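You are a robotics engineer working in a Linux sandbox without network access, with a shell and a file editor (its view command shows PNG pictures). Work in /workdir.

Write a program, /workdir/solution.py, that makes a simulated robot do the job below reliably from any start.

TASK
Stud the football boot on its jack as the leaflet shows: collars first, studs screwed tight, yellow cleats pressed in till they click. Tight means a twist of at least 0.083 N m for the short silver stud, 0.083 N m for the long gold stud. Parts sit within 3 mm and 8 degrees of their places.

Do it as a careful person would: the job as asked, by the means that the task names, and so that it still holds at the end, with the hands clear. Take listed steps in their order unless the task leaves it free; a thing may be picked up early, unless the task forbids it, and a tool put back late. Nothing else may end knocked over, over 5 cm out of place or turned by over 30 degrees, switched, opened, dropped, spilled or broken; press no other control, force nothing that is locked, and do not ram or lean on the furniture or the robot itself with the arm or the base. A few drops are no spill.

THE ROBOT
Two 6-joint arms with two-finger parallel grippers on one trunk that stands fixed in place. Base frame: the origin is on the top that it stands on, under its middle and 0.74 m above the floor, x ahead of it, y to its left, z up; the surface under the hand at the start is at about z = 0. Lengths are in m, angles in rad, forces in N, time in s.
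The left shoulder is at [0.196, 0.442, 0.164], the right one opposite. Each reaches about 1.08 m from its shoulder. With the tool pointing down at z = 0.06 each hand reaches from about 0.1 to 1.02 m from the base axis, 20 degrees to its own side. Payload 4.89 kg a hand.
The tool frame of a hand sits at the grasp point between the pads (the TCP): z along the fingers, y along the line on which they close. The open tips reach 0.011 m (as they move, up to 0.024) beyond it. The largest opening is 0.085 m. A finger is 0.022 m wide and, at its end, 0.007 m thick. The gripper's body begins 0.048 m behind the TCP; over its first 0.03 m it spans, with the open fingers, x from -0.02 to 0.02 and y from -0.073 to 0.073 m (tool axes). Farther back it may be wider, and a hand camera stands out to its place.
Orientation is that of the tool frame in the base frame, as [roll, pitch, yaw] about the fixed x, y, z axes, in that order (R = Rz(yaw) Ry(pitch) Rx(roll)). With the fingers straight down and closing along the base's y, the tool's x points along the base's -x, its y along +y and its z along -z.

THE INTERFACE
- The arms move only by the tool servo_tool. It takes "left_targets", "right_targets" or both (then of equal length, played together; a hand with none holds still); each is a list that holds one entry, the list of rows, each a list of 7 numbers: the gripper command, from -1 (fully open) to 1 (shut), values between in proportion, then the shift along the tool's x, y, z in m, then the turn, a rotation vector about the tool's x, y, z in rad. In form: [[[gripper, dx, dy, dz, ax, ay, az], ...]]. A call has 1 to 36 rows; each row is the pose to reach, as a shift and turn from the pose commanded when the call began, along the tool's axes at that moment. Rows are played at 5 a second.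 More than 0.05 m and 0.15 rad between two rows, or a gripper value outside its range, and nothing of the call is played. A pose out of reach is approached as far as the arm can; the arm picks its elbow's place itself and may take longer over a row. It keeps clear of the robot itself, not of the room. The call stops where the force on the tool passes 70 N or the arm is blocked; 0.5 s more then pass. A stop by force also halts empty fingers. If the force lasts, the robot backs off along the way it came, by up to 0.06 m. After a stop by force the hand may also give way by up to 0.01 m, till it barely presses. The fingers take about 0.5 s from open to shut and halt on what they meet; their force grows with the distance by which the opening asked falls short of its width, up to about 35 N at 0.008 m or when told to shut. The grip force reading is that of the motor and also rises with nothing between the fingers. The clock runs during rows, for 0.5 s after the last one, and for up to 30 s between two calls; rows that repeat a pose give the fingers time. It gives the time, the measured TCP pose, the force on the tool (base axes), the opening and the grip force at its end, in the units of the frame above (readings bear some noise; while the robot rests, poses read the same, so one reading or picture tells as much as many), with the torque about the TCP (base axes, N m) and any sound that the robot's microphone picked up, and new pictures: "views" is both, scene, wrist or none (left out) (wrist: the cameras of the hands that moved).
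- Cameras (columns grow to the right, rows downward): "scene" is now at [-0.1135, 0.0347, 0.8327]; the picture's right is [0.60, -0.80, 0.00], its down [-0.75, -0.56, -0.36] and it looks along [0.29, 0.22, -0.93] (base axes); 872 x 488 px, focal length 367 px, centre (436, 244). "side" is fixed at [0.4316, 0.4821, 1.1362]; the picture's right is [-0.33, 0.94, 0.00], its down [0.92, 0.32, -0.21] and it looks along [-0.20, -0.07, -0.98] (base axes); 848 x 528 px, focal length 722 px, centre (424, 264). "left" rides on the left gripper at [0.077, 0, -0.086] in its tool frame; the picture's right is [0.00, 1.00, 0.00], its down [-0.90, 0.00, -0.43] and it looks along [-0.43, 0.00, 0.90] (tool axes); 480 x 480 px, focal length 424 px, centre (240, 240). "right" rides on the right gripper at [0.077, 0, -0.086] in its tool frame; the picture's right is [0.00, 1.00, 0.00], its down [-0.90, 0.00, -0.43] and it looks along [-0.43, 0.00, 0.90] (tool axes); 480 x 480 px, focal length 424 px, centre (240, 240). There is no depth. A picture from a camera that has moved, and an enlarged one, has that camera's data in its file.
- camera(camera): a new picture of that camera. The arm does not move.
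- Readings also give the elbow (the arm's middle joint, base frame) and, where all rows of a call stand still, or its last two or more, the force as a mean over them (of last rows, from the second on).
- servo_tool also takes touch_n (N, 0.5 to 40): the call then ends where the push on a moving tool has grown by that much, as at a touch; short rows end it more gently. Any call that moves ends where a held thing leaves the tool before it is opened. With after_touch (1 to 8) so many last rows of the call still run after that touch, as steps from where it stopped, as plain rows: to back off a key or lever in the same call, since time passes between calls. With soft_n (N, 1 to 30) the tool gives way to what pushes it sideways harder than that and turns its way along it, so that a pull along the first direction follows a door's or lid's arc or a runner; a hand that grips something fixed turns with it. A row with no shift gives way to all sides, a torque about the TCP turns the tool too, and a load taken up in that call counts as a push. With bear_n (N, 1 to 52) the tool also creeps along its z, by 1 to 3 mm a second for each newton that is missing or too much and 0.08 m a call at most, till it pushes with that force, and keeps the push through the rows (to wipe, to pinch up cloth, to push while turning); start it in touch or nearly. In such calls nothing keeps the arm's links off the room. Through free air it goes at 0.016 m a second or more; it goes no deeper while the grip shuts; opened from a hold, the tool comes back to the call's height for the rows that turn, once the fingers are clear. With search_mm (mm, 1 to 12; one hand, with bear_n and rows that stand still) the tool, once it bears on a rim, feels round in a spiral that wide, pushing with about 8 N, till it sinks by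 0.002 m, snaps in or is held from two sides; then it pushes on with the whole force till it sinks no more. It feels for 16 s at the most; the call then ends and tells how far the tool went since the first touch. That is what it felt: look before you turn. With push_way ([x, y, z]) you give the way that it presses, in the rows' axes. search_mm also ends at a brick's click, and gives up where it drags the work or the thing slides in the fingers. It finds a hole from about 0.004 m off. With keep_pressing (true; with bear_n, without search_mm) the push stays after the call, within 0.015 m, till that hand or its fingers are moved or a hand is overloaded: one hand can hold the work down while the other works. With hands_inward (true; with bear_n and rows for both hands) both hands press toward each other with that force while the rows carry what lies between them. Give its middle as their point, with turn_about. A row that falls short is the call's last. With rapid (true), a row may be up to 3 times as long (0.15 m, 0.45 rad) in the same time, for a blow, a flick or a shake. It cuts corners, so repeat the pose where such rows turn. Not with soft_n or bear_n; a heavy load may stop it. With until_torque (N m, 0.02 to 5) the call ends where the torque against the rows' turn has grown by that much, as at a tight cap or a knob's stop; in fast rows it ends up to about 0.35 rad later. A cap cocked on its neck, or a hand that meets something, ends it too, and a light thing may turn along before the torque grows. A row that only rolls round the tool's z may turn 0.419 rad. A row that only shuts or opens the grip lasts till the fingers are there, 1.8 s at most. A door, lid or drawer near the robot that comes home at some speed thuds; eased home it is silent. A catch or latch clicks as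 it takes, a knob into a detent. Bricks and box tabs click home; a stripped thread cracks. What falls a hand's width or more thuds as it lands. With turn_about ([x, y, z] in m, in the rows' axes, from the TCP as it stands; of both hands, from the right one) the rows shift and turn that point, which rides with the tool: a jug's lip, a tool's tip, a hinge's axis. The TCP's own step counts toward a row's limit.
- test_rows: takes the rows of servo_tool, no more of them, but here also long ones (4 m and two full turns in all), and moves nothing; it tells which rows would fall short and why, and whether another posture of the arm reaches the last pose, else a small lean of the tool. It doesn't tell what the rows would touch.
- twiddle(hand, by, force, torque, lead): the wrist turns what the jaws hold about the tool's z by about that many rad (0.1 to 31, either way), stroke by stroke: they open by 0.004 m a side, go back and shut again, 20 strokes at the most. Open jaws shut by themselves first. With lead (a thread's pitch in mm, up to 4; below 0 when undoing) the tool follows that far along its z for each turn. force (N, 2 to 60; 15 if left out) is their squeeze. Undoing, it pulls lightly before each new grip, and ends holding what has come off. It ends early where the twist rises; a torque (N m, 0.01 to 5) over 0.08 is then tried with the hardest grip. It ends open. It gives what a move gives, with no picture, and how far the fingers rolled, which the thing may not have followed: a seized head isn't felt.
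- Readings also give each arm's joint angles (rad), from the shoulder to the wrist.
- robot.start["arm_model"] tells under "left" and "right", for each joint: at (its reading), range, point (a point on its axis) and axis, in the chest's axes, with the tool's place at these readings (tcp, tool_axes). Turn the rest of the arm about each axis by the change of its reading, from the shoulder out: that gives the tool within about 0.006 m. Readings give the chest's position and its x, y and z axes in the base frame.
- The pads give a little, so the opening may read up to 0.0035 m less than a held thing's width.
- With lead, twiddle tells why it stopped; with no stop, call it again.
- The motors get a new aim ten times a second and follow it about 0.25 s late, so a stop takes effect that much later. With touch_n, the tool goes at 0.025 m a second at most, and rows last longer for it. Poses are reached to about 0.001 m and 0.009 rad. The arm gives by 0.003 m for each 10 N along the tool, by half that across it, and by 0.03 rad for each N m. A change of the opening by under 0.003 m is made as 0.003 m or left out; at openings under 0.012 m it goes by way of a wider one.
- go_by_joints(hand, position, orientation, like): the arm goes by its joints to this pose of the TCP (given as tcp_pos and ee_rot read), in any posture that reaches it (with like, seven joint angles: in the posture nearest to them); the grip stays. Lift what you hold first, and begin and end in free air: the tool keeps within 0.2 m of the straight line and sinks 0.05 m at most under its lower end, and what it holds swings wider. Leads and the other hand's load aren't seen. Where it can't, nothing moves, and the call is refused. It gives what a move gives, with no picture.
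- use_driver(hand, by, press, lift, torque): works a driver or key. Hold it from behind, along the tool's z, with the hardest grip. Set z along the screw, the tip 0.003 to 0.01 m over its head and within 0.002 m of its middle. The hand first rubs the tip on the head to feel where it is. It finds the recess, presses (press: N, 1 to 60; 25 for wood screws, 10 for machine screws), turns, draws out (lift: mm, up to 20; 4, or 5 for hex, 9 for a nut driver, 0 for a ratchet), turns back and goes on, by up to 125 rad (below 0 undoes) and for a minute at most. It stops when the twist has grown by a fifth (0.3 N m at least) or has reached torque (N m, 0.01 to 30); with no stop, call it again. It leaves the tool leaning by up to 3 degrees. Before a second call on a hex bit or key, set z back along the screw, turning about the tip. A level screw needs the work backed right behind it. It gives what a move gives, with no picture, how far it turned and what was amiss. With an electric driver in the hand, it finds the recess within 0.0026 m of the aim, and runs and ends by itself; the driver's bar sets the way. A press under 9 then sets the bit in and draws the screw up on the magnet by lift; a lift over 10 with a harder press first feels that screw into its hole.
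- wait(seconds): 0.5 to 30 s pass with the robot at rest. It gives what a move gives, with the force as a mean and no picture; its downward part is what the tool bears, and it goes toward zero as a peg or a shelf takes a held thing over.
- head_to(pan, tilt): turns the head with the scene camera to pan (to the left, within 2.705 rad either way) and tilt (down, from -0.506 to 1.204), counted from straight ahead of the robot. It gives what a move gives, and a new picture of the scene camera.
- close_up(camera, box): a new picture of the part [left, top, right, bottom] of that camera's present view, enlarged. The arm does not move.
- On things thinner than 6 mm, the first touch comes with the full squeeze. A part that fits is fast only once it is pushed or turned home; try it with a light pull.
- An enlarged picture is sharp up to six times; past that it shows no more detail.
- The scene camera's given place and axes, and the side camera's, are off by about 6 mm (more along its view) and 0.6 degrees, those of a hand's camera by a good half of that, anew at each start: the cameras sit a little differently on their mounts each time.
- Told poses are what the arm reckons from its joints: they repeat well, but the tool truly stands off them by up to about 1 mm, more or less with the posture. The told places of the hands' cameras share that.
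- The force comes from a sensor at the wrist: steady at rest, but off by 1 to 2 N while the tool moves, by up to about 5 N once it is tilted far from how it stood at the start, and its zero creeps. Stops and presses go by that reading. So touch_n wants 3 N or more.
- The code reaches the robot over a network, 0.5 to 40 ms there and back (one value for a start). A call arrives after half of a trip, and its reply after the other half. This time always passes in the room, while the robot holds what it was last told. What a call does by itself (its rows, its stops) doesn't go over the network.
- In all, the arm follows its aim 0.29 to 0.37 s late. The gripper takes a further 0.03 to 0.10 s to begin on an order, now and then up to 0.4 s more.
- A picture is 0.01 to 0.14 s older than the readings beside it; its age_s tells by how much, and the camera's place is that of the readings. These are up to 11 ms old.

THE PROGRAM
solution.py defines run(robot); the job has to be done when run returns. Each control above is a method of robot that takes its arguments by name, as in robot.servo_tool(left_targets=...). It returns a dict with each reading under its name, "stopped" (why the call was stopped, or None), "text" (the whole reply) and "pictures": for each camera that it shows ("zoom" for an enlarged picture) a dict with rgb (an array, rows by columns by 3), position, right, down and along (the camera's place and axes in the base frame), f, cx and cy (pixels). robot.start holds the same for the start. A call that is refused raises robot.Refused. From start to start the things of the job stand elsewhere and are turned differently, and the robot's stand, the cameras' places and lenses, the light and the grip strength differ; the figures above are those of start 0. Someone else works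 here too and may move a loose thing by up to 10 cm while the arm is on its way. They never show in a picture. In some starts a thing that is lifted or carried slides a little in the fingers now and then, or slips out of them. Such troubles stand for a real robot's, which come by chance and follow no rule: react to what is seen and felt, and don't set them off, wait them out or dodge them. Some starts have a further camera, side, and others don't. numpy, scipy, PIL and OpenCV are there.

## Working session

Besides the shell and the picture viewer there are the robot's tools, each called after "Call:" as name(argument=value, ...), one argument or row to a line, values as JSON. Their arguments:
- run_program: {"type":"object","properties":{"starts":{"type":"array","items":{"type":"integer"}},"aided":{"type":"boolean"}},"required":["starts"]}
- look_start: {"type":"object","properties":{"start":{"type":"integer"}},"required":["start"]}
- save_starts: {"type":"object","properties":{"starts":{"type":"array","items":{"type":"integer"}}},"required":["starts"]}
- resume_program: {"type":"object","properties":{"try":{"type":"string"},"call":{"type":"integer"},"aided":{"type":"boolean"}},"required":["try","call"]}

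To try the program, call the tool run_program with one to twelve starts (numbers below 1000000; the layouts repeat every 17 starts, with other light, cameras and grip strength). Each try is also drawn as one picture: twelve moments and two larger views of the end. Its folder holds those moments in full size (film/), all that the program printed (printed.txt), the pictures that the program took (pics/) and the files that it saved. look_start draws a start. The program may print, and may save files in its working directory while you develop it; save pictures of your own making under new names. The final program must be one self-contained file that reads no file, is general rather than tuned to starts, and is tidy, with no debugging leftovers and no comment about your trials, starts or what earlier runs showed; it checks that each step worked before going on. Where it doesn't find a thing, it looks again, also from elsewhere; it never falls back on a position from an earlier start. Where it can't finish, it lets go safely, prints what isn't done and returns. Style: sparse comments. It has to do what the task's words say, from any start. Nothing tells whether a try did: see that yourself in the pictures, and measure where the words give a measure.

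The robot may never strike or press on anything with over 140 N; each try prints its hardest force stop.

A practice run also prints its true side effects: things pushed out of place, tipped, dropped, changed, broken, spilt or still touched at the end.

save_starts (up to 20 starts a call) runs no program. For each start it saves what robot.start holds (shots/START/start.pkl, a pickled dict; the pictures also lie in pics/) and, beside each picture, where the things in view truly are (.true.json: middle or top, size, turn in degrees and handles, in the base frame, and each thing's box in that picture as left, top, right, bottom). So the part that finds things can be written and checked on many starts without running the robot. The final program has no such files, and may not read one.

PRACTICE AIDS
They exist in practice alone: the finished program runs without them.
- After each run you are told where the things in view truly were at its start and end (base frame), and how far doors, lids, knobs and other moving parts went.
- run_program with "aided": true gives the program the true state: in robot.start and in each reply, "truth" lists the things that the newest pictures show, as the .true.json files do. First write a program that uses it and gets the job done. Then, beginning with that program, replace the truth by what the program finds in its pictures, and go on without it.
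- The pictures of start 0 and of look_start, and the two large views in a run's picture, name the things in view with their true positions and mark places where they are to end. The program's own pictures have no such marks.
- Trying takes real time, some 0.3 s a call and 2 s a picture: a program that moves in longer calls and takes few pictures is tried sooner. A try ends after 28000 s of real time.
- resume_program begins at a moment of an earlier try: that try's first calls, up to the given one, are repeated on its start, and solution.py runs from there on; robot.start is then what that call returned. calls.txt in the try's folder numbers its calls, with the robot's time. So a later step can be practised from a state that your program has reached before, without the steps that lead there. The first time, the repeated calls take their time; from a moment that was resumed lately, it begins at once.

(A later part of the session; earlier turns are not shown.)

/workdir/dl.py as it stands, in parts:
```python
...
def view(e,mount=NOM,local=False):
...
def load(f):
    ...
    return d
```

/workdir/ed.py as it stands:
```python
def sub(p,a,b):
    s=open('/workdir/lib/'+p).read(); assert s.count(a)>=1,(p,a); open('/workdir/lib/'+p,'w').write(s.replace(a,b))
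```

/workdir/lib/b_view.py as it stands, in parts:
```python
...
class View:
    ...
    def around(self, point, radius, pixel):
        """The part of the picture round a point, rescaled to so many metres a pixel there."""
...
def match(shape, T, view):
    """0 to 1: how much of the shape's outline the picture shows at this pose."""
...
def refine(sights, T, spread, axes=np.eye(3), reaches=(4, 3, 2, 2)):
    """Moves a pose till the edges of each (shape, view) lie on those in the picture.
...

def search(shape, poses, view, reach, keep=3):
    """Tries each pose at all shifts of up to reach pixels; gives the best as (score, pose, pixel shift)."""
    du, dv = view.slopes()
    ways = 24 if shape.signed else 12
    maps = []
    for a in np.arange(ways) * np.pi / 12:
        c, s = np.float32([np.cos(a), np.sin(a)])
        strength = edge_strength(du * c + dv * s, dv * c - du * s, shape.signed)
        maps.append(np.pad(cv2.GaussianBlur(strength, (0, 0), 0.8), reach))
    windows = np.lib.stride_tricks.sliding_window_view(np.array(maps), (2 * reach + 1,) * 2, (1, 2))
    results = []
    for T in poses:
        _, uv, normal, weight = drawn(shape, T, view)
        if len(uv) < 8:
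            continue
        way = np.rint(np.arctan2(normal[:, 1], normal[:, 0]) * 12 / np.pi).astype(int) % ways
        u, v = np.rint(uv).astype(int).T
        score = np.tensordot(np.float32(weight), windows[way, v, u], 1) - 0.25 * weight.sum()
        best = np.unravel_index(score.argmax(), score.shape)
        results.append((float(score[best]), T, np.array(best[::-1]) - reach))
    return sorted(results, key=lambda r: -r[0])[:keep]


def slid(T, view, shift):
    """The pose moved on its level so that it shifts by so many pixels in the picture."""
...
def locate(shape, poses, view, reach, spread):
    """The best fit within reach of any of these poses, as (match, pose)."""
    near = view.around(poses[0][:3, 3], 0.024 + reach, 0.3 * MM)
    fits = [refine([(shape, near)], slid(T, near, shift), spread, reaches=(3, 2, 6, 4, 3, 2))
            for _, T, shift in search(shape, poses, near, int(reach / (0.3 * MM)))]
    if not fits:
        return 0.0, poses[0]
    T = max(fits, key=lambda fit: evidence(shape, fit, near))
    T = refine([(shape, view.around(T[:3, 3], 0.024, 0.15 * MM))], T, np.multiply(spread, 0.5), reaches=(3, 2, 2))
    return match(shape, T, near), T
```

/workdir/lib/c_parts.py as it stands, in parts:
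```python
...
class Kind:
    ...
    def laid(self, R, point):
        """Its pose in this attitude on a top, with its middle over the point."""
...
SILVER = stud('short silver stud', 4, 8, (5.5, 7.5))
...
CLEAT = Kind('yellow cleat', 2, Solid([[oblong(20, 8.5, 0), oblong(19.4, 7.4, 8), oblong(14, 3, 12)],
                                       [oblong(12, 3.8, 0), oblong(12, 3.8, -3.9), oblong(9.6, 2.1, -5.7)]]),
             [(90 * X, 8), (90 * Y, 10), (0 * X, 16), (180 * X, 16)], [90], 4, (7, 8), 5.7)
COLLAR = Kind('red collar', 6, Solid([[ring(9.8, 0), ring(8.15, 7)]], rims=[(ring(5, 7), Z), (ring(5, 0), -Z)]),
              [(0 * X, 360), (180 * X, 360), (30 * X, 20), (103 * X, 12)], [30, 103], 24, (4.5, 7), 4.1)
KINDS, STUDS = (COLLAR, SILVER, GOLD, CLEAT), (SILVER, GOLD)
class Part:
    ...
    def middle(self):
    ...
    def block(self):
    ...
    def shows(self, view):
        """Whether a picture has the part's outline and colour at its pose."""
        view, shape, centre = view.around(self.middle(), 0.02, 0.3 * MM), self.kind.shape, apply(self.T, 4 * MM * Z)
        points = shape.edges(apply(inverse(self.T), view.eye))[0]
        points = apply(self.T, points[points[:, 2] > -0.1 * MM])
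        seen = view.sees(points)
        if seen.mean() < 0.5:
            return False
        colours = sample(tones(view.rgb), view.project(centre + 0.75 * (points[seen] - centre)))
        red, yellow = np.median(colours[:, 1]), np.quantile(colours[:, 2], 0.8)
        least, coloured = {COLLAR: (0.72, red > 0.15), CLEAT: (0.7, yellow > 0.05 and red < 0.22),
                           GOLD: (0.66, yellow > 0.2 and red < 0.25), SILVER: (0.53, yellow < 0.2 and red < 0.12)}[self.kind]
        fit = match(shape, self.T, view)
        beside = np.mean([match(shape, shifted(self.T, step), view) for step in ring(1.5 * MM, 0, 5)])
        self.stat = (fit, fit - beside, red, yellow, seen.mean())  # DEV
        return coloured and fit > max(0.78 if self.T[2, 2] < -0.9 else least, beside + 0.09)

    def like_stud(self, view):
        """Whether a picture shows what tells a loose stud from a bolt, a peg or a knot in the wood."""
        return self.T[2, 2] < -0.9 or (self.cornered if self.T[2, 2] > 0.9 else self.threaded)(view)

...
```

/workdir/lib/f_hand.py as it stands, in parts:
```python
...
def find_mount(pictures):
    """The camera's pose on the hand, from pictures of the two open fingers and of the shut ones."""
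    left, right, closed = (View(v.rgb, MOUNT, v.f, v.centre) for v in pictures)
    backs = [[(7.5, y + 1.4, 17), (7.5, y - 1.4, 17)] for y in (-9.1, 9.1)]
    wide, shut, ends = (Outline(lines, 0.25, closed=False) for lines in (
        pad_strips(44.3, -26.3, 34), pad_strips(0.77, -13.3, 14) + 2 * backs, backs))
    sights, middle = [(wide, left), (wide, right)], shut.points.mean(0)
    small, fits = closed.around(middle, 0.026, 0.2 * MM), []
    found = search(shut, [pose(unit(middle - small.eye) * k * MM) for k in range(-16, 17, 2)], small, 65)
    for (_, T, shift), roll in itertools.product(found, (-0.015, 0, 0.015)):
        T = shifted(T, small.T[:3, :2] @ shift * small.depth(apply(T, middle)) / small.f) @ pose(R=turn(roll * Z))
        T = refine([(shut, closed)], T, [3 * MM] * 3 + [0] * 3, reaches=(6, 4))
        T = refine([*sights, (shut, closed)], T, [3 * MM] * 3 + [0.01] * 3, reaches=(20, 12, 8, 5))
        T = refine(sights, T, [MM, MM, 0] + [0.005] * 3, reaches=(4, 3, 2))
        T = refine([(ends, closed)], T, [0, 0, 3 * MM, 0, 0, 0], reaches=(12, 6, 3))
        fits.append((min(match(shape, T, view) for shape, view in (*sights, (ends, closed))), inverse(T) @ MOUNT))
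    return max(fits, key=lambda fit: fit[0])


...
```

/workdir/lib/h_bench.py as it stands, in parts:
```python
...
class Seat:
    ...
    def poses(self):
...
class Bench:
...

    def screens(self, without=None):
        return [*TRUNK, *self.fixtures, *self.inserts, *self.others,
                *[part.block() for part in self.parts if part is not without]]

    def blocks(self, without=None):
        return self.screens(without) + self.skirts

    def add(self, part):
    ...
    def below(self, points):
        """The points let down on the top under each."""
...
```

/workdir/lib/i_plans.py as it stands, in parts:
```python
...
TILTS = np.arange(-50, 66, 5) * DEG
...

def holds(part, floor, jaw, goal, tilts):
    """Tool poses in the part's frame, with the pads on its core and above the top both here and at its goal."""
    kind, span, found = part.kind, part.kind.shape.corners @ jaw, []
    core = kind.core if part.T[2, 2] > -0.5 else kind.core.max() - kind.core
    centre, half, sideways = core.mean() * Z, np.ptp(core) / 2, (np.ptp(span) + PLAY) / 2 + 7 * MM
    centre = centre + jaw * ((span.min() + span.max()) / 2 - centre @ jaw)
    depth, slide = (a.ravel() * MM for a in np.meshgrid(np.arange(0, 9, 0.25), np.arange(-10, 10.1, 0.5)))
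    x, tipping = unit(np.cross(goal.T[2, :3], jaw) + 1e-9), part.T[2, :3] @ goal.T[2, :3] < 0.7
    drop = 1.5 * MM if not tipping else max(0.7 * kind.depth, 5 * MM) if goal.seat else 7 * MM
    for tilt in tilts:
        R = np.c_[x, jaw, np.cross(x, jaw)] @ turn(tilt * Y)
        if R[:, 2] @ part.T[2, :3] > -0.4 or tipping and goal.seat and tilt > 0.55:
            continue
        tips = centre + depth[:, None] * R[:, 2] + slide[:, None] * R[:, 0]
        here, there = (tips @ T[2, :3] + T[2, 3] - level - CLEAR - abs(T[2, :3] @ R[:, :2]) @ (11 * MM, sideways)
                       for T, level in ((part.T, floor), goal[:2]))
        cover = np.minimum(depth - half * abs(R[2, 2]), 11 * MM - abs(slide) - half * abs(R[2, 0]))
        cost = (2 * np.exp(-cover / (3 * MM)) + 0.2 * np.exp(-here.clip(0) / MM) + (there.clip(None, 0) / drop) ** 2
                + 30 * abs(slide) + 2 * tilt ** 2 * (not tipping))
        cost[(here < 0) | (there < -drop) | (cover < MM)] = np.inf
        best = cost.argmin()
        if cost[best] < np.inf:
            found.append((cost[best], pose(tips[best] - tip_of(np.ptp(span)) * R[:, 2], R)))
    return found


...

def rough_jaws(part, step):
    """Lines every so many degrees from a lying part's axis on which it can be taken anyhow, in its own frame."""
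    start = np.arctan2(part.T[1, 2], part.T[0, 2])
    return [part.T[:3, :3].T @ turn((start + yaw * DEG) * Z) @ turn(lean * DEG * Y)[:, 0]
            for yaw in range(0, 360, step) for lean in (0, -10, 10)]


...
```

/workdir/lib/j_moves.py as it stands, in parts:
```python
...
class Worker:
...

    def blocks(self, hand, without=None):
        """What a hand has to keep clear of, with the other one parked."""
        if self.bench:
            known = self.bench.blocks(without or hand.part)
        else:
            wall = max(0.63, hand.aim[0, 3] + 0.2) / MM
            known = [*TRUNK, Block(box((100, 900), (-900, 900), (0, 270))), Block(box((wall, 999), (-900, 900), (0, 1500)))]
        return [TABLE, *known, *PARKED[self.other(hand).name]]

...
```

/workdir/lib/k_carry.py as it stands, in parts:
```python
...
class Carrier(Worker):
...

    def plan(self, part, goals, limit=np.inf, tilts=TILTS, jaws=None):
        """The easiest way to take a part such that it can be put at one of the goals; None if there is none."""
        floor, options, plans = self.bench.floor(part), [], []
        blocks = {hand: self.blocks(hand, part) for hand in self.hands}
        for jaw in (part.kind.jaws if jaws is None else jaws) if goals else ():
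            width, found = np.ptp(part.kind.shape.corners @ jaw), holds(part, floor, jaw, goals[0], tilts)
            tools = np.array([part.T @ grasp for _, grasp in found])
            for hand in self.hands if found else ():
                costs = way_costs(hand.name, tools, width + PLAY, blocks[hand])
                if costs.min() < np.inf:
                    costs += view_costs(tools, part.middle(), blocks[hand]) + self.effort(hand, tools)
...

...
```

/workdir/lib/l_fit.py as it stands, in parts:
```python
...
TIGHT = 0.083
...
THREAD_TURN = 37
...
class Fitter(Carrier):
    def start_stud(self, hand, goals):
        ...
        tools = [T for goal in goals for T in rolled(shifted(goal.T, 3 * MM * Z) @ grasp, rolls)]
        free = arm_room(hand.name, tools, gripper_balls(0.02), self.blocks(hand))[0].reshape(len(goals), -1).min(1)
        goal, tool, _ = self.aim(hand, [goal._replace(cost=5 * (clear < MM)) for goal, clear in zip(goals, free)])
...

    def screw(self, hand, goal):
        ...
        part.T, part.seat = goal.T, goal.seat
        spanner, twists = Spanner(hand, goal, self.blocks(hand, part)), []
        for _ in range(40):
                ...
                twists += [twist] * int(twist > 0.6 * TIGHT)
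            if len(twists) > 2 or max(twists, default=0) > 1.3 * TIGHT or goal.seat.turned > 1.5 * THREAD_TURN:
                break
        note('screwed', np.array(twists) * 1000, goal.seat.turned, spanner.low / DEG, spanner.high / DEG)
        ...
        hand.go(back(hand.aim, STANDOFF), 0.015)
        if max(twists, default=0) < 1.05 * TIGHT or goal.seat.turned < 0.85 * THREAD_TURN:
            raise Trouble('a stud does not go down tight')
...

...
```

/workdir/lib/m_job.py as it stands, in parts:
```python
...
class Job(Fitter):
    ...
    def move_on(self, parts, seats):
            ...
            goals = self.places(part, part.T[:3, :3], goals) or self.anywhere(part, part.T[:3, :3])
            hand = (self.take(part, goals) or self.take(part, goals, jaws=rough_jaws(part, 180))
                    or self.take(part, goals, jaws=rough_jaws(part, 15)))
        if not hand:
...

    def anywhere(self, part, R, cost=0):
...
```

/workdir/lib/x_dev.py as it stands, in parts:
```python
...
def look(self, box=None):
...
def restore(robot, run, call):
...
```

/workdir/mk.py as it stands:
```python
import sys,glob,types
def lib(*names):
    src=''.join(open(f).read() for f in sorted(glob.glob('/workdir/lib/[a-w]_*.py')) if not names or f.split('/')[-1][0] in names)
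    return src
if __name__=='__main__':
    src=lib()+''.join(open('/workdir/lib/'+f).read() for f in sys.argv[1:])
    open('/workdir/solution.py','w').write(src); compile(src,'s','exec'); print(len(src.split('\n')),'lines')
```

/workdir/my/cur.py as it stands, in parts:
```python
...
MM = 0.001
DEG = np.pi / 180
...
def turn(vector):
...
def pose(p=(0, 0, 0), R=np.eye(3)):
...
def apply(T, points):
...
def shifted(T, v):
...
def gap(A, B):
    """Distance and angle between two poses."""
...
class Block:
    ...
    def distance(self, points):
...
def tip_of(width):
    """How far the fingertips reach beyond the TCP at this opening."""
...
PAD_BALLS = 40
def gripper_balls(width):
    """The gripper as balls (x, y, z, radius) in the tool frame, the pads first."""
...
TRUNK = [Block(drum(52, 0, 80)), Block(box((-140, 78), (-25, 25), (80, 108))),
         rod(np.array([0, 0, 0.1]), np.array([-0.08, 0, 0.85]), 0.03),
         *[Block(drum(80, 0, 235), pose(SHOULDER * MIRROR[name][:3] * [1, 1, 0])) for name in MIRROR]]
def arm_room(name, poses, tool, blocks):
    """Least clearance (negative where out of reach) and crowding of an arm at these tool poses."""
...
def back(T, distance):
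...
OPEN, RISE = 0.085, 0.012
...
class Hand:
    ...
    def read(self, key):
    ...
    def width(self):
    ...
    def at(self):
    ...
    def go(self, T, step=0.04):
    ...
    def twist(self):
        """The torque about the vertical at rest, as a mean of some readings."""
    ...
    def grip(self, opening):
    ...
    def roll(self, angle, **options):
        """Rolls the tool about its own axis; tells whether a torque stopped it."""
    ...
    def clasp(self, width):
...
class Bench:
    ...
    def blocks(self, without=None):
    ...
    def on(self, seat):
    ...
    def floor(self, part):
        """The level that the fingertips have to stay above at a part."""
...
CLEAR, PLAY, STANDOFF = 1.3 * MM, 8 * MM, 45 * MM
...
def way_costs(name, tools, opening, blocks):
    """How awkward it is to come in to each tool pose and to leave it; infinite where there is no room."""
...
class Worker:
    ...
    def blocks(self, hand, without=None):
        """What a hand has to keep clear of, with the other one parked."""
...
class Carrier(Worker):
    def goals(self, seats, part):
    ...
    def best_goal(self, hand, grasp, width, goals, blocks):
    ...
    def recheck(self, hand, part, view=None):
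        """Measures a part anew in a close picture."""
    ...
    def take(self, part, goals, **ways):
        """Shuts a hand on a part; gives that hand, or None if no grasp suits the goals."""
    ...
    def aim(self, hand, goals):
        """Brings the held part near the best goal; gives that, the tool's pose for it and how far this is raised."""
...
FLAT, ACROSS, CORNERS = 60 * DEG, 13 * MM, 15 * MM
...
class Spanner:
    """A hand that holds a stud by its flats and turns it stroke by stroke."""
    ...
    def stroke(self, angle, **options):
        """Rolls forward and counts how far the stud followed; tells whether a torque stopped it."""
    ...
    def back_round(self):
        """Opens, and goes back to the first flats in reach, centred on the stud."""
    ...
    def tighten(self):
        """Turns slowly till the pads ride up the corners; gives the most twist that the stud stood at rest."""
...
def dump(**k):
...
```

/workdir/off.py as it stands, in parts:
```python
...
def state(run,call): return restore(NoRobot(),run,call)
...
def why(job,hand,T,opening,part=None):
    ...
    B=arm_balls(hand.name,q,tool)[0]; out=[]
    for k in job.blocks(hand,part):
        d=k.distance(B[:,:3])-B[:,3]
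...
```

```bash
cd /workdir && ls runs | tr '\n' ' '; echo; grep -h twiddle runs/009_start4/calls.txt runs/010_start4/calls.txt | cut -c1-200 | tail -8; python3 - <<'E'
import pickle,numpy as np
for r in ('009_start4','010_start4'):
    try: d=pickle.load(open(f'/workdir/runs/{r}/log.pkl','rb'))
    except Exception as e: print(e); continue
    for t in d.get('trace',[]):
        if t['name']=='twiddle': print(r,t['n'],t['args'],t['reply']['stopped'],'|',' '.join(l for l in t['reply']['text'].split('\n') if not l.startswith(('left','right','time','chest','head')))[:420])
E
tail -25 runs/010_start4/printed.txt | cut -c1-220
```

```text
002_start4 003_start4 004_start4 005_start4 006_start4 007_start4 008_start4 009_start4 010_start4 011_start12 011_start15 011_start2 011_start5 012_start13 013_start9 014_start0 014_start10 014_start11 015_start0 015_start1 015_start2 015_start3 015_start4 015_start5 015_start6 015_start7 015_start8 016_start10 016_start11 016_start12 016_start13 016_start14 016_start15 016_start16 016_start9 017_start0 017_start1 017_start10 017_start12 017_start14 017_start3 017_start5 017_start9 018_start0 018_start12 018_start14 018_start9 019_start0 019_start14 019_start4 020_start0 020_start14 020_start4 021_start0 021_start10 021_start4 021_start7 022_start4 023_start17 023_start18 023_start19 023_start20 023_start21 023_start22 024_start23 024_start24 024_start25 024_start26 024_start27 024_start28 024_start29 024_start30 024_start31 024_start32 024_start33 024_start37 
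60 121.8 s twiddle
64 182.7 s twiddle
68 206.6 s twiddle
60 121.8 s twiddle
64 182.7 s twiddle
68 206.6 s twiddle
0.676 0.311 [0.06, 0.0, 0.16] [-0.2, -0.2, 0.3] 0.0137 [] []
0.702 0.279 [-0.02, 0.01, 0.12] [-0.2, 0.0, 0.5] 0.0137 [] []
0.728 0.257 [-0.01, -0.05, 0.13] [0.0, 0.0, 0.1] 0.0137 [] []
0.754 0.234 [-0.07, 0.0, 0.09] [0.1, -0.2, -0.2] 0.0137 [] []
0.780 0.201 [-0.16, 0.06, 0.13] [0.6, 0.2, -0.1] 0.0137 [] []
0.840 0.142 [-0.05, 0.05, 0.14] [1.1, -0.6, 0.6] 0.014 [] []
0.900 0.082 [-0.22, -0.05, 0.12] [2.7, 0.4, -0.2] 0.014 [] []
0.960 0.024 [0.04, -0.06, 0.1] [-0.1, -0.5, 0.1] 0.0144 [] []
1.020 -0.037 [-0.03, -0.01, 0.08] [0.3, -0.4, -0.4] 0.0144 [] []
1.080 -0.098 [-0.12, -0.03, 0.12] [-1.0, 0.3, 0.6] 0.0144 [] []
1.140 -0.155 [-0.09, -0.06, 0.12] [-0.4, 0.3, 0.1] 0.0148 [] []
1.200 -0.218 [-0.1, 0.06, 0.13] [-0.5, 1.0, 0.9] 0.0148 [] []
1.260 -0.278 [-0.02, 0.05, 0.12] [0.0, 0.8, 1.2] 0.0148 [] []
1.320 -0.337 [-0.07, -0.04, 0.05] [-0.4, -0.3, 0.0] 0.0148 [] []
1.380 -0.403 [0.03, 0.1, 0.03] [-0.4, 0.3, 1.0] 0.0148 [] []
1.440 -0.459 [-0.13, 0.0, -0.06] [0.0, 0.4, 0.2] 0.0144 [] []
1.500 -0.525 [0.07, 0.0, -0.06] [-0.1, 0.3, 0.5] 0.0144 [] []
1.560 -0.56 [0.15, -0.03, -0.06] [6.0, 6.7, 0.6] 0.014 [] []
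1.620 -0.56 [0.22, -0.03, -0.08] [6.3, 6.7, 0.7] 0.014 [] []
1.680 -0.56 [0.12, -0.08, -0.04] [8.6, 11.5, 1.0] 0.014 [] []
1.740 -0.569 [0.21, -0.07, -0.02] [7.9, 14.2, 1.5] 0.014 [] []
1.800 -0.569 [0.3, -0.1, -0.07] [11.6, 13.8, 0.3] 0.014 [] []
1.860 -0.569 [0.31, -0.14, -0.06] [9.7, 17.1, 1.6] 0.014 [] []
1.920 -0.576 [0.36, -0.11, -0.05] [13.3, 17.2, 0.4] 0.014 [] []
[([0.379, 0.024, 0.125], 166.0, 0)]Traceback (most recent call last):
  File "<stdin>", line 5, in <module>
AttributeError: 'tuple' object has no attribute 'get'
```

```bash
cd /workdir && grep -n "screwed\|STATE" runs/024_start37/notes.txt | sed -n '/screwed/,$p' | head -4; python3 - <<'E'
import pickle
d=pickle.load(open('/workdir/runs/024_start37/log.pkl','rb'))
e=[e for e in d['log'] if e['call']>550][0]; print(e['truth'])
d=pickle.load(open('/workdir/runs/009_start4/log.pkl','rb'))
for t in d['trace'][:400]:
    s=str(t)
    if 'twiddle' in s[:60]: print(s[:200], '...', [l for l in (t[2] if isinstance(t,tuple) else t)['text'].split('\n') if not l.startswith(('left','right','time','chest','head'))] if isinstance(t,tuple) and isinstance(t[2],dict) and 'text' in t[2] else '')
E
grep -i -A2 "twid\|stroke" runs/009_start4/printed.txt | cut -c1-400 | head -20
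```

```text
207:557 screwed [110.] 37.71 -280.00 50.00
208:559 STATE  t 1023.00
227:694 screwed [103.3,83.3,90.] 37.70 -85.00 240.00
228:696 STATE  t 1226.30
[{'name': 'red stud collar', 'centre': [0.338, 0.084, 0.122], 'size': [0.02, 0.019, 0.007], 'yaw': -92.0, 'tilt': 0, 'foot_top_z': [0.118, 0.125]}, {'name': 'red stud collar', 'centre': [0.371, 0.084, 0.122], 'size': [0.02, 0.019, 0.007], 'yaw': -139.0, 'tilt': 0, 'foot_top_z': [0.118, 0.125]}, {'name': 'red stud collar', 'centre': [0.381, -0.026, 0.122], 'size': [0.02, 0.019, 0.007], 'yaw': 15.0, 'tilt': 0, 'foot_top_z': [0.118, 0.125]}, {'name': 'red stud collar', 'centre': [0.336, -0.076, 0.122], 'size': [0.02, 0.019, 0.007], 'yaw': -177.0, 'tilt': 0, 'foot_top_z': [0.118, 0.125]}, {'name': 'red stud collar', 'centre': [0.329, -0.026, 0.122], 'size': [0.02, 0.019, 0.007], 'yaw': -11.0, 'tilt': 0, 'foot_top_z': [0.118, 0.125]}, {'name': 'red stud collar', 'centre': [0.378, -0.076, 0.122], 'size': [0.02, 0.019, 0.007], 'yaw': -82.0, 'tilt': 0, 'foot_top_z': [0.118, 0.125]}, {'name': 'short silver stud', 'centre': [0.329, -0.026, 0.125], 'size': [0.013, 0.015, 0.022], 'yaw': -60.0, 'tilt': 0, 'foot_top_z': [0.114, 0.136]}, {'name': 'short silver stud', 'centre': [0.345, -0.24, 0.016], 'size': [0.013, 0.015, 0.022], 'yaw': -44.0, 'tilt': 0, 'foot_top_z': [0.006, 0.027]}, {'name': 'short silver stud', 'centre': [0.284, -0.241, 0.016], 'size': [0.013, 0.015, 0.022], 'yaw': 104.0, 'tilt': 0, 'foot_top_z': [0.006, 0.027]}, {'name': 'short silver stud', 'centre': [0.285, -0.29, 0.016], 'size': [0.013, 0.015, 0.022], 'yaw': 90.0, 'tilt': 0, 'foot_top_z': [0.006, 0.027]}, {'name': 'long gold stud', 'centre': [0.345, -0.29, 0.019], 'size': [0.013, 0.015, 0.027], 'yaw': 105.0, 'tilt': 0, 'foot_top_z': [0.006, 0.032]}, {'name':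 'long gold stud', 'centre': [0.345, -0.191, 0.019], 'size': [0.013, 0.015, 0.027], 'yaw': -60.0, 'tilt': 0, 'foot_top_z': [0.006, 0.032]}, {'name': 'yellow cleat', 'centre': [0.405, -0.215, 0.019], 'size': [0.008, 0.02, 0.018], 'yaw': -92.0, 'tilt': 0, 'foot_top_z': [0.011, 0.028]}, {'name': 'yellow cleat', 'centre': [0.404, -0.265, 0.019], 'size': [0.008, 0.02, 0.018], 'yaw': -89.0, 'tilt': 0, 'foot_top_z': [0.011, 0.028]}, {'name': 'small brush wheel', 'centre': [0.345, -0.455, 0.017], 'size': [0.098, 0.098, 0.034], 'yaw': -90.0, 'tilt': 0, 'foot_top_z': [0.0, 0.034]}, {'name': 'steel flange', 'centre': [0.225, -0.48, 0.004], 'size': [0.058, 0.058, 0.008], 'yaw': -90.0, 'tilt': 0, 'foot_top_z': [0.0, 0.008]}]
tw 121.8 [0.3791, 0.024, 0.1511] [0.5, 0.3, 0.3] [-0.03, 0.08, -0.01] 0.0223 0.0 | fingers rolled: 19.024 / strokes: 7
[-3.14, 0.002, -0.185]
[([0.379, 0.024, 0.128], 175.0, 0)]
tw 182.7 [0.3795, 0.0239, 0.1494] [-0.5, -0.2, -0.4] [0.02, -0.08, 0.0] 0.0229 0.1 | fingers rolled: 15.708 / strokes: 6
[-3.139, -0.005, -0.185]
[([0.379, 0.024, 0.126], 20.0, 0)]
tw 206.6 [0.3791, 0.0241, 0.1497] [0.0, -0.2, 0.3] [0.02, -0.01, 0.0] 0.0196 0.0 | fingers rolled: 2.304 / strokes: 3 / stopped: the twist at the wrist rose to the torque asked for
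[3.138, -0.007, 0.976]
[([0.379, 0.024, 0.125], -154.0, 0)]Traceback (most recent call last):
  File "<stdin>", line 5, in <module>
TypeError: tuple indices must be integers or slices, not str
```

```bash
cd /workdir && cat > lib/x_t2.py <<'E'

def run(robot):
    job = restore(robot, '024_start37', 559); b = job.bench
    seat = next(s for s in b.seats if s.fast); part = b.on(seat)
    hand = job.take(part, job.goals([seat], part), tilts=[0], jaws=part.kind.jaws[1::2]); hand.part = None
    def yaw():
        hand.look()
        return [(x['yaw']) for x in LAST_REPLY[0]['truth'] if 'silver' in x['name'] and x['centre'][2] > .1]
    def tw(n=3): return np.mean([hand.twist() for _ in range(n)])
    print('start', yaw())
    goal = hand.source._replace(T=seat.T)
    sp = Spanner(hand, goal, job.blocks(hand, part))
    for k in range(2): print('tighten', round(sp.tighten(), 3), yaw())
    for k in range(2):
        sp.back_round(); hand.clasp(ACROSS); sp.stroke(0.35); t = hand.read('ft_torque')[2]; print('fast .35', t, hand.width(), yaw())
    for k in range(2):
        sp.back_round(); hand.clasp(ACROSS); sp.stroke(1.15); print('fast 1.15', hand.read('ft_torque')[2], hand.width(), yaw())
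    for tq in (0.12, 0.25):
        sp.back_round(); aim = hand.aim
        r = hand.robot.twiddle(hand=hand.name, by=0.8, force=60, torque=tq); hand.reading = r; hand.aim = hand.at()
        print('twiddle', tq, [l for l in r['text'].split('\n') if not l.startswith(('left', 'right', 'time', 'chest', 'head'))], yaw())
        hand.grip(CORNERS + 4.5 * MM); hand.go(aim)
    y0 = yaw()[0]
    job.recheck(hand, part) if False else None
    a = (np.arctan2(hand.aim[1, 1], hand.aim[0, 1]) / DEG - y0) % 60
    print('jaw minus stud', a)
    hand.roll(2.2)
    for k in range(4):
        hand.grip(CORNERS + 4.5 * MM); y = yaw()[0]
        a = ((np.arctan2(hand.aim[1, 1], hand.aim[0, 1]) / DEG - y) % 60 - 30) * DEG
        hand.roll(a); zero = tw(); hand.clasp(ACROSS); print('undo', hand.width(), end=' ')
        for i in range(4):
            hand.roll(-0.1); print('(%.0f %.1f %s)' % ((tw() - zero) * 1000, hand.width() / MM, yaw()), end=' ')
        print()
    for k in range(5):
        hand.grip(CORNERS + 4.5 * MM); y = yaw()[0]
        a = ((np.arctan2(hand.aim[1, 1], hand.aim[0, 1]) / DEG - y) % 60 - 30) * DEG
        hand.roll(a); zero = tw(); hand.clasp(ACROSS); print('do', hand.width(), end=' ')
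        for i in range(6):
            hand.roll(0.07); print('(%.0f %.1f %s)' % ((tw() - zero) * 1000, hand.width() / MM, yaw()), end=' ')
        print()
    hand.grip(CORNERS + 4.5 * MM); hand.go(back(hand.aim, STANDOFF), 0.015)
E
python3 mk.py x_dev.py x_t2.py
```

```text
1970 lines
```

Call:
resume_program(
  try="024_start37",
  call=559,
  aided=true,
)

```text
start 37: the program ran to its end; ended at 1637 s after 705 calls; force stops 0; side effects: none; picture: runs/025_start37/film.png
truly, at the start (base frame, m): red stud collar middle [0.285, 0.19, 0.02], turned -90.0 degrees; red stud collar middle [0.284, 0.241, 0.02], turned -86.0 degrees; red stud collar middle [0.285, 0.29, 0.02], turned -90.0 degrees; red stud collar middle [0.328, 0.186, 0.012], turned -87.0 degrees; red stud collar middle [0.326, 0.234, 0.012], turned -81.0 degrees; red stud collar middle [0.342, 0.277, 0.016], turned -83.0 degrees; short silver stud middle [0.102, -0.193, 0.006], turned -121.0 degrees; short silver stud middle [0.534, -0.278, 0.006], turned -20.0 degrees; short silver stud middle [0.188, -0.171, 0.006], turned -130.0 degrees; short silver stud middle [0.23, 0.014, 0.006], turned -121.0 degrees; long gold stud middle [0.347, -0.381, 0.006], turned 13.0 degrees; long gold stud middle [0.273, -0.044, 0.006], turned -86.0 degrees; yellow cleat middle [0.25, -0.135, 0.004], turned -47.0 degrees; yellow cleat middle [0.436, -0.045, 0.004], turned -164.0 degrees; leaflet middle [0.588, 0.019, 0.133], turned -88.0 degrees
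truly, at the end (base frame, m): red stud collar middle [0.338, 0.084, 0.122], turned -92.0 degrees; red stud collar middle [0.371, 0.084, 0.122], turned -139.0 degrees; red stud collar middle [0.381, -0.026, 0.122], turned 15.0 degrees; red stud collar middle [0.336, -0.076, 0.122], turned -177.0 degrees; red stud collar middle [0.329, -0.026, 0.122], turned -7.0 degrees; red stud collar middle [0.378, -0.076, 0.122], turned -82.0 degrees; short silver stud middle [0.329, -0.026, 0.125], turned -52.0 degrees; short silver stud middle [0.345, -0.24, 0.016], turned -44.0 degrees; short silver stud middle [0.284, -0.241, 0.016], turned 104.0 degrees; short silver stud middle [0.285, -0.29, 0.016], turned 90.0 degrees; long gold stud middle [0.345, -0.29, 0.019], turned 105.0 degrees; long gold stud middle [0.345, -0.191, 0.019], turned -60.0 degrees; yellow cleat middle [0.405, -0.215, 0.019], turned -92.0 degrees; yellow cleat middle [0.404, -0.265, 0.019], turned -89.0 degrees; leaflet middle [0.588, 0.019, 0.133], turned -88.0 degrees
start [-60.0]
tighten 0.107 [-62.0]
tighten 0.1 [-64.0]
fast .35 0.17 0.0144 [-65.0]
fast .35 0.12 0.0144 [-66.0]
fast 1.15 0.17 0.0132 [-67.0]
fast 1.15 0.18 0.0132 [-68.0]
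twiddle 0.12 ['fingers rolled: 0.017', 'strokes: 2', 'stopped: the twist at the wrist rose to the torque asked for'] [-68.0]
twiddle 0.25 ['fingers rolled: 0.803', 'strokes: 2'] [-70.0]
jaw minus stud 1.5527019747034956
undo 0.0149 (0 14.9 [-70.0]) (30 14.4 [-70.0]) (80 13.9 [-70.0]) (100 13.7 [-70.0]) 
undo 0.0149 (3 14.9 [-70.0]) (27 14.4 [-70.0]) (76 13.9 [-70.0]) (94 13.7 [-71.0]) 
undo 0.0149 (4 14.9 [-70.0]) (27 14.4 [-70.0]) (64 13.9 [-70.0]) (106 13.7 [-71.0]) 
undo 0.0149 (17 14.9 [-70.0]) (41 14.4 [-70.0]) (76 13.9 [-70.0]) (97 13.7 [-71.0]) 
do 0.0149 (19 14.9 [-71.0]) (-6 14.4 [-71.0]) (-20 14.4 [-71.0]) (-33 13.9 [-70.0]) (-51 13.7 [-69.0]) (-56 13.2 [-67.0]) 
do 0.0149 (29 14.9 [-67.0]) (10 14.9 [-67.0]) (-17 14.4 [-67.0]) (-21 13.9 [-67.0]) (-42 13.7 [-66.0]) (-54 13.2 [-63.0]) 
do 0.0149 (17 14.9 [-63.0]) (-12 14.9 [-63.0]) (-29 14.4 [-63.0]) (-30 13.9 [-63.0]) (-58 13.7 [-62.0]) (-64 13.2 [-59.0]) 
do 0.0149 (27 14.9 [-60.0]) (1 14.9 [-60.0]) (-10 14.4 [-60.0]) (-24 13.9 [-59.0]) (-38 13.9 [-58.0]) (-71 13.2 [-56.0]) 
do 0.0149 (18 14.9 [-56.0]) (6 14.4 [-56.0]) (-7 14.4 [-56.0]) (-22 13.9 [-55.0]) (-50 13.7 [-54.0]) (-34 13.2 [-52.0])
```

```bash
cd /workdir && cat > tq.py <<'E'
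import pickle,glob,numpy as np,re
from scipy.optimize import least_squares
S=[]
for run in sorted(glob.glob('runs/02[34]_start*')):
    d=pickle.load(open(run+'/log.pkl','rb')); tr={t['n']:t for t in d['trace']}
    G=max(t['reply'].get('right_gripper_force',0) for t in d['trace'])
    pts=[]; prev=-99
    for l in open(run+'/notes.txt'):
        w=l.split(); c=int(w[0])
        if w[1]=='tight':
            h=tr[c]['hand']; raw=np.mean([tr[c-i]['reply'][h+'_ft_torque'][2] for i in range(3)])
            if c-prev>5: zero=np.mean([tr[c-5-i]['reply'][h+'_ft_torque'][2] for i in range(3)])
            prev=c; pts.append((float(w[4]),raw-zero,float(w[3]),raw,zero))
        if w[1]=='screwed':
            p=np.array(pts); pts=[]
            if len(p): S.append((run[-2:],G,p[p[:,0]>p[-1,0]-1.5]))
pickle.dump(S,open('my/tq.pkl','wb'))
print(len(S),'zero sd within stud',np.sqrt(np.mean([np.var(np.unique(p[:,4]),ddof=1) for _,_,p in S if len(np.unique(p[:,4]))>1])))
# torque against the angle before the last one
for lo,hi in ((28,33),(33,35.5),(35.5,45)):
    P=np.vstack([np.c_[p[:,0]-p[:,0].max(),p[:,1:3]] for _,G,p in S if lo<G<=hi])
    print('grip',lo,hi,sorted(set((s,G) for s,G,p in S if lo<G<=hi)))
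    print('  back',' '.join('%.2f:%.0f(%d)'%(a,1000*P[m,1].mean(),m.sum()) for a in np.arange(-.7,0.01,.1) for m in [abs(P[:,0]-a)<.05] if m.any()))
    print('  width',' '.join('%.1f:%.0f(%d)'%(a,1000*P[m,1].mean(),m.sum()) for a in np.arange(12.8,14.5,.4) for m in [(abs(P[:,2]-a)<.2)&(P[:,0]>-.15)] if m.any()))
E
python3 tq.py
```

```text
89 zero sd within stud 0.009108400680852976
grip 28 33 [('19', 32.8), ('22', 28.2), ('28', 32.3), ('30', 32.7), ('37', 30.8)]
  back -0.50:26(6) -0.40:39(26) -0.30:50(38) -0.20:66(38) -0.10:91(61) -0.00:94(70)
  width 12.8:76(6) 13.2:95(68) 13.6:93(54) 14.0:79(3)
grip 33 35.5 [('23', 34.5), ('24', 34.8)]
  back -0.70:-10(1) -0.60:27(1) -0.50:29(5) -0.40:37(9) -0.30:65(13) -0.20:75(15) -0.10:90(19) -0.00:107(23)
  width 13.2:103(26) 13.6:94(15) 14.0:90(1)
grip 35.5 45 [('17', 36.4), ('21', 38.5), ('25', 40.8), ('26', 36.4), ('27', 38.5), ('32', 36.7)]
  back -0.50:33(12) -0.40:39(32) -0.30:56(42) -0.20:75(48) -0.10:99(46) -0.00:115(53)
  width 13.2:112(71) 13.6:97(28)
```

```bash
cd /workdir && cp -r lib lib_bak_024 && cat > e1.py <<'E'
from ed import sub
# varied candidates in locate
sub('b_view.py','def search(shape, poses, view, reach, keep=3):\n    """Tries each pose at all shifts of up to reach pixels; gives the best as (score, pose, pixel shift)."""',
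 'def search(shape, poses, view, reach):\n    """Tries each pose at all shifts of up to reach pixels; gives (score, pose, pixel shift), the best first."""')
sub('b_view.py','key=lambda r: -r[0])[:keep]','key=lambda r: -r[0])')
sub('f_hand.py','small, 65)\n','small, 65)[:3]\n')
sub('b_view.py','''    fits = [refine([(shape, near)], slid(T, near, shift), spread, reaches=(3, 2, 6, 4, 3, 2))
            for _, T, shift in search(shape, poses, near, int(reach / (0.3 * MM)))]
    if not fits:
        return 0.0, poses[0]
''','''    starts = []
    for _, T, shift in search(shape, poses, near, int(reach / (0.3 * MM))):
        if len(starts) < 2 or len(starts) < 4 and all(gap(T, P)[1] > 0.5 for P in starts):
            starts.append(slid(T, near, shift))
    if not starts:
        return 0.0, poses[0]
    fits = [refine([(shape, near)], T, spread, reaches=(3, 2, 6, 4, 3, 2)) for T in starts]
''')
# thresholds
sub('c_parts.py','return coloured and fit > max(0.78 if self.T[2, 2] < -0.9 else least, beside + 0.09)','return coloured and fit > max(least, min(beside + 0.09, 0.88))')
sub('c_parts.py','''        return self.T[2, 2] < -0.9 or (self.cornered if self.T[2, 2] > 0.9 else self.threaded)(view)''',
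'''        if self.T[2, 2] < -0.9 and match(self.kind.shape, self.T, view.around(self.middle(), 0.02, 0.3 * MM)) > 0.78:
            return True
        return (self.cornered if self.T[2, 2] > 0.9 else self.threaded)(view)''')
# several parts may be left out of the blocks
sub('h_bench.py','''    def screens(self, without=None):
        return [*TRUNK, *self.fixtures, *self.inserts, *self.others,
                *[part.block() for part in self.parts if part is not without]]

    def blocks(self, without=None):
        return self.screens(without) + self.skirts''','''    def screens(self, *without):
        return [*TRUNK, *self.fixtures, *self.inserts, *self.others,
                *[part.block() for part in self.parts if part not in without]]

    def blocks(self, *without):
        return self.screens(*without) + self.skirts''')
sub('j_moves.py','def blocks(self, hand, without=None):','def blocks(self, hand, *without):')
sub('j_moves.py','self.bench.blocks(without or hand.part)','self.bench.blocks(hand.part, *without)')
sub('l_fit.py','Spanner(hand, goal, self.blocks(hand, part)), []','Spanner(hand, goal, self.blocks(hand, *self.bench.parts)), []')
sub('l_fit.py','gripper_balls(0.02), self.blocks(hand))[0].reshape(len(goals), -1).min(1)','gripper_balls(0.02), self.blocks(hand, *self.bench.parts))[0]\n        free = free.reshape(len(goals), -1).min(1)')
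# tightening rounds
sub('l_fit.py','''            if len(twists) > 2 or max(twists, default=0) > 1.3 * TIGHT or goal.seat.turned > 1.5 * THREAD_TURN:
                break''','''            best = sum(sorted(twists)[-3:]) / 3
            if len(twists) > 5 or best > 1.35 * TIGHT or goal.seat.turned > 1.5 * THREAD_TURN:
                break''')
sub('l_fit.py','if max(twists, default=0) < 1.05 * TIGHT or','if best < TIGHT or')
# offset grasps
sub('i_plans.py','def holds(part, floor, jaw, goal, tilts):','def holds(part, floor, jaw, goal, tilts, offsets=(0,)):')
sub('i_plans.py','''        best = cost.argmin()
        if cost[best] < np.inf:
            found.append((cost[best], pose(tips[best] - tip_of(np.ptp(span)) * R[:, 2], R)))
''','''        for offset in offsets:
            best = (cost + 1000 * (abs(offset) - np.sign(offset) * slide).clip(0)).argmin()
            if cost[best] < np.inf:
                found.append((cost[best], pose(tips[best] - tip_of(np.ptp(span)) * R[:, 2], R)))
''')
sub('k_carry.py','tilts=TILTS, jaws=None):','tilts=TILTS, jaws=None, offsets=(0,)):')
sub('k_carry.py','holds(part, floor, jaw, goals[0], tilts)','holds(part, floor, jaw, goals[0], tilts, offsets)')
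sub('m_job.py','''            hand = (self.take(part, goals) or self.take(part, goals, jaws=rough_jaws(part, 180))
                    or self.take(part, goals, jaws=rough_jaws(part, 15)))''','''            for ways in any_ways(part):
                hand = hand or self.take(part, goals, **ways)''')
sub('i_plans.py','''def rough_jaws(part, step):
    """Lines every so many degrees from a lying part's axis on which it can be taken anyhow, in its own frame."""
    start = np.arctan2(part.T[1, 2], part.T[0, 2])
    return [part.T[:3, :3].T @ turn((start + yaw * DEG) * Z) @ turn(lean * DEG * Y)[:, 0]
            for yaw in range(0, 360, step) for lean in (0, -10, 10)]
''','''def any_ways(part):
    """Ever rougher ways to take a part that is only to be moved: askew, and with the edge of the pads."""
    start, edges = np.arctan2(part.T[1, 2], part.T[0, 2]), np.array([-8.5, -5, 5, 8.5]) * MM
    square, askew = ([part.T[:3, :3].T @ turn((start + yaw * DEG) * Z) @ turn(lean * DEG * Y)[:, 0]
                      for yaw in range(0, 360, step) for lean in (0, -10, 10)] for step in (90, 15))
    return [{}, dict(jaws=square), dict(jaws=square, offsets=edges), dict(jaws=askew), dict(jaws=askew, offsets=edges)]
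''')
E
python3 e1.py && cat > mc.py <<'E'
from off import *
import time
seed=int(sys.argv[1]); rng=np.random.default_rng(seed)
run,call=[('024_start31',323),('024_start37',559),('024_start25',313),('024_start29',753)][seed%4]
job=state(run,call); b=job.bench; b.parts=[p for p in b.parts if p.seat or p.kind is COLLAR]; job.shunned=[]
if len(sys.argv)>2:
    for r,k in (('024_start31',CLEAT),('024_start29',SILVER)):
        j=state(r,323 if k is CLEAT else 753); part=Part(k,pickle.load(open(f'my/T_{r}.pkl','rb'))); j.bench.add(part); g=j.anywhere(part,part.T[:3,:3])
        for i,w in enumerate(any_ways(part)):
            t=time.time(); p=j.plan(part,g,**w); print(r,i,p and round(p.cost,1),'%.1fs'%(time.time()-t))
    sys.exit()
res=[]
while len(res)<60:
    kind=KINDS[rng.integers(4)]; p=np.r_[b.boot[0,3]+rng.uniform(-.14,.14),b.boot[1,3]+rng.uniform(-.36,.33),.02]
    R=turn(rng.uniform(0,7)*Z)@(turn(90*DEG*X) if kind is not COLLAR else turn(rng.choice([0,180,103])*DEG*X))
    part=Part(kind,kind.laid(R,b.below(p))); pts=apply(part.T,kind.shape.corners)+.3*MM*Z
    if min(k.distance(pts).min() for k in b.blocks())<0: continue
    b.parts.append(part); g=job.anywhere(part,part.T[:3,:3]); lvl=-1
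    for i,w in enumerate(any_ways(part)):
        if job.plan(part,g,**w): lvl=i; break
    b.parts.pop(); res.append(lvl)
    if lvl<0: print(run,kind.name[:8],'lean',round(np.arccos(R[2,2])/DEG),(part.middle()-b.boot[:3,3]).round(3),flush=True)
print(run,np.bincount(np.array(res)+1),'(none, level 0..4)')
E
python3 mc.py 0 x; (timeout 500 python3 mc.py 0 > my/mc0.txt &  timeout 500 python3 mc.py 2 > my/mc2.txt; wait); cat my/mc0.txt my/mc2.txt
```

```text
024_start31 0 None 0.1s
024_start31 1 None 0.1s
024_start31 2 None 0.3s
024_start31 3 None 0.6s
024_start31 4 None 1.4s
024_start29 0 None 0.1s
024_start29 1 None 0.2s
024_start29 2 None 0.4s
024_start29 3 None 0.9s
024_start29 4 None 2.1s
024_start31 yellow c lean 90 [0.062 0.002 0.004]
024_start31 yellow c lean 90 [0.024 0.022 0.015]
024_start31 [ 2 39 14  1  3  1] (none, level 0..4)
024_start25 yellow c lean 90 [-0.063  0.094  0.004]
024_start25 long gol lean 90 [-0.031  0.032  0.017]
024_start25 [ 2 40 11  3  3  1] (none, level 0..4)
```

```bash
cd /workdir && sed -i 's/^    for k in job.blocks(hand,part):/    B=B[:-2]\n    for k in job.blocks(hand,part):/' off.py && cat > r1.py <<'E'
from off import *
for run,call,k in (('024_start31',323,CLEAT),('024_start29',753,SILVER)):
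    job=state(run,call); b=job.bench
    part=Part(k,pickle.load(open(f'my/T_{run}.pkl','rb'))); b.add(part)
    goals=job.anywhere(part,part.T[:3,:3]); floor=b.floor(part)
    res=[]; W=any_ways(part)[-1]
    for jaw in W['jaws']:
        w=np.ptp(part.kind.shape.corners@jaw); F=holds(part,floor,jaw,goals[0],TILTS,W['offsets'])
        for hand in job.hands if F else ():
            Ts=np.array([part.T@g for _,g in F]); B=gripper_balls(w+PLAY); B[PAD_BALLS:,3]+=2.5*MM
            c=arm_room(hand.name,Ts,B,job.blocks(hand,part))[0]; wc=way_costs(hand.name,Ts,w+PLAY,job.blocks(hand,part))
            res+=[(ci,hand,T,w,x,g) for ci,T,x,(_,g) in zip(c,Ts,wc,F)]
    res.sort(key=lambda r:-r[0]); print(run,len(res),sum(r[4]<np.inf for r in res))
    for c,hand,T,w,x,g in res[:5]: print('%.1f'%(c/MM),x,job.best_goal(hand,g,w,goals,job.blocks(hand,part))[0],hand.name,T[:3,2].round(2),T[:3,1].round(2),'%.1f'%(w/MM),why(job,hand,T,w+PLAY,part),'|',why(job,hand,back(T,.02),w+PLAY,part),'|',why(job,hand,back(T,.045),w+PLAY,part),'|',why(job,hand,shifted(T,RISE*Z),w+PLAY,part),'|',why(job,hand,back(shifted(T,RISE*Z),.045),w+PLAY,part))
E
python3 r1.py
```

```text
024_start31 4608 0
-0.2 inf 1.031008641912665 right [-0.5   0.   -0.87] [ 0.  1. -0.] 21.1 table:b0:2 fix20:b24:1 fix22:b16:-0 |  |  |  | 
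-0.2 inf 1.031008641912665 right [-0.5   0.   -0.87] [ 0.  1. -0.] 21.1 table:b0:2 fix20:b24:1 fix22:b16:-0 |  |  |  | 
-0.2 inf 1.209005782498455 left [-0.5   0.   -0.87] [ 0.  1. -0.] 21.1 table:b0:2 fix20:b24:1 fix22:b16:-0 |  |  |  | 
-0.2 inf 1.209005782498455 left [-0.5   0.   -0.87] [ 0.  1. -0.] 21.1 table:b0:2 fix20:b24:1 fix22:b16:-0 |  |  |  | 
-0.6 inf 1.0983842390984053 right [-0.5   0.   -0.87] [ 0.  1. -0.] 21.1 table:b0:2 fix20:b24:2 fix22:b16:-1 |  |  |  | 
024_start29 8000 0
0.6 inf 1.231747152683782 right [ 0.18  0.16 -0.97] [-0.98  0.06 -0.17] 16.3 table:b5:2 fix0:b27:1 |  |  |  | 
0.6 inf 1.231747152683782 right [ 0.18  0.16 -0.97] [-0.98  0.06 -0.17] 16.3 table:b5:2 fix0:b27:1 |  |  |  | 
0.6 inf 1.0933311532654097 left [ 0.18  0.16 -0.97] [-0.98  0.06 -0.17] 16.3 table:b5:2 fix0:b27:1 |  |  |  | 
0.6 inf 1.0933311532654097 left [ 0.18  0.16 -0.97] [-0.98  0.06 -0.17] 16.3 table:b5:2 fix0:b27:1 |  |  |  | 
0.6 inf 1.0267979645507124 right [ 0.18  0.25 -0.95] [ 0.98 -0.06  0.17] 16.3 table:b21:2 fix0:b6:1 |  |  |  | 
```

```bash
cd /workdir && cat > e2.py <<'E'
from ed import sub
sub('i_plans.py','def holds(part, floor, jaw, goal, tilts, offsets=(0,)):','def holds(part, floor, jaw, goal, tilts, offsets=(0,), core=None):')
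sub('i_plans.py','''    core = kind.core if part.T[2, 2] > -0.5 else kind.core.max() - kind.core
''','''    if core is None:
        core = kind.core if part.T[2, 2] > -0.5 else kind.core.max() - kind.core
''')
sub('k_carry.py','tilts=TILTS, jaws=None, offsets=(0,)):','tilts=TILTS, jaws=None, **pads):')
sub('k_carry.py','goals[0], tilts, offsets)','goals[0], tilts, **pads)')
sub('i_plans.py','''    return [{}, dict(jaws=square), dict(jaws=square, offsets=edges), dict(jaws=askew), dict(jaws=askew, offsets=edges)]
''','''    pads = ({}, dict(offsets=edges), dict(offsets=[0, *edges], core=np.array([2, 3]) * MM))
    return [{}, *[dict(jaws=jaws, **pad) for jaws in (square, askew) for pad in pads]]
''')
E
python3 e2.py; python3 mc.py 0 x; (timeout 500 python3 mc.py 1 > my/mc0.txt &  timeout 500 python3 mc.py 3 > my/mc2.txt; wait); cat my/mc0.txt my/mc2.txt;  (timeout 200 python3 mc.py 0 > my/mc0.txt &  timeout 200 python3 mc.py 2 > my/mc2.txt; wait); cat my/mc0.txt my/mc2.txt
```

```text
024_start31 0 None 0.1s
024_start31 1 None 0.1s
024_start31 2 None 0.3s
024_start31 3 None 0.4s
024_start31 4 None 0.9s
024_start31 5 None 1.9s
024_start31 6 6.6 2.9s
024_start29 0 None 0.1s
024_start29 1 None 0.2s
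024_start29 2 None 0.4s
024_start29 3 None 0.6s
024_start29 4 None 1.2s
024_start29 5 None 2.4s
024_start29 6 5.4 3.9s
024_start37 short si lean 90 [ 0.008 -0.043  0.017]
024_start37 [ 1 36 13  5  0  5] (none, level 0..4)
024_start29 short si lean 90 [0.006 0.023 0.017]
024_start29 red coll lean 180 [-0.04   0.136  0.003]
024_start29 short si lean 90 [-0.004  0.095  0.017]
024_start29 red coll lean 180 [0.031 0.027 0.015]
024_start29 red coll lean 103 [-0.033 -0.008  0.02 ]
024_start29 [ 5 40  8  1  1  4  0  1] (none, level 0..4)
024_start31 yellow c lean 90 [0.062 0.002 0.004]
024_start31 yellow c lean 90 [0.024 0.022 0.015]
024_start31 [ 2 39 14  1  0  3  1] (none, level 0..4)
024_start25 yellow c lean 90 [-0.063  0.094  0.004]
024_start25 long gol lean 90 [-0.031  0.032  0.017]
024_start25 [ 2 40 11  3  0  3  1] (none, level 0..4)
```

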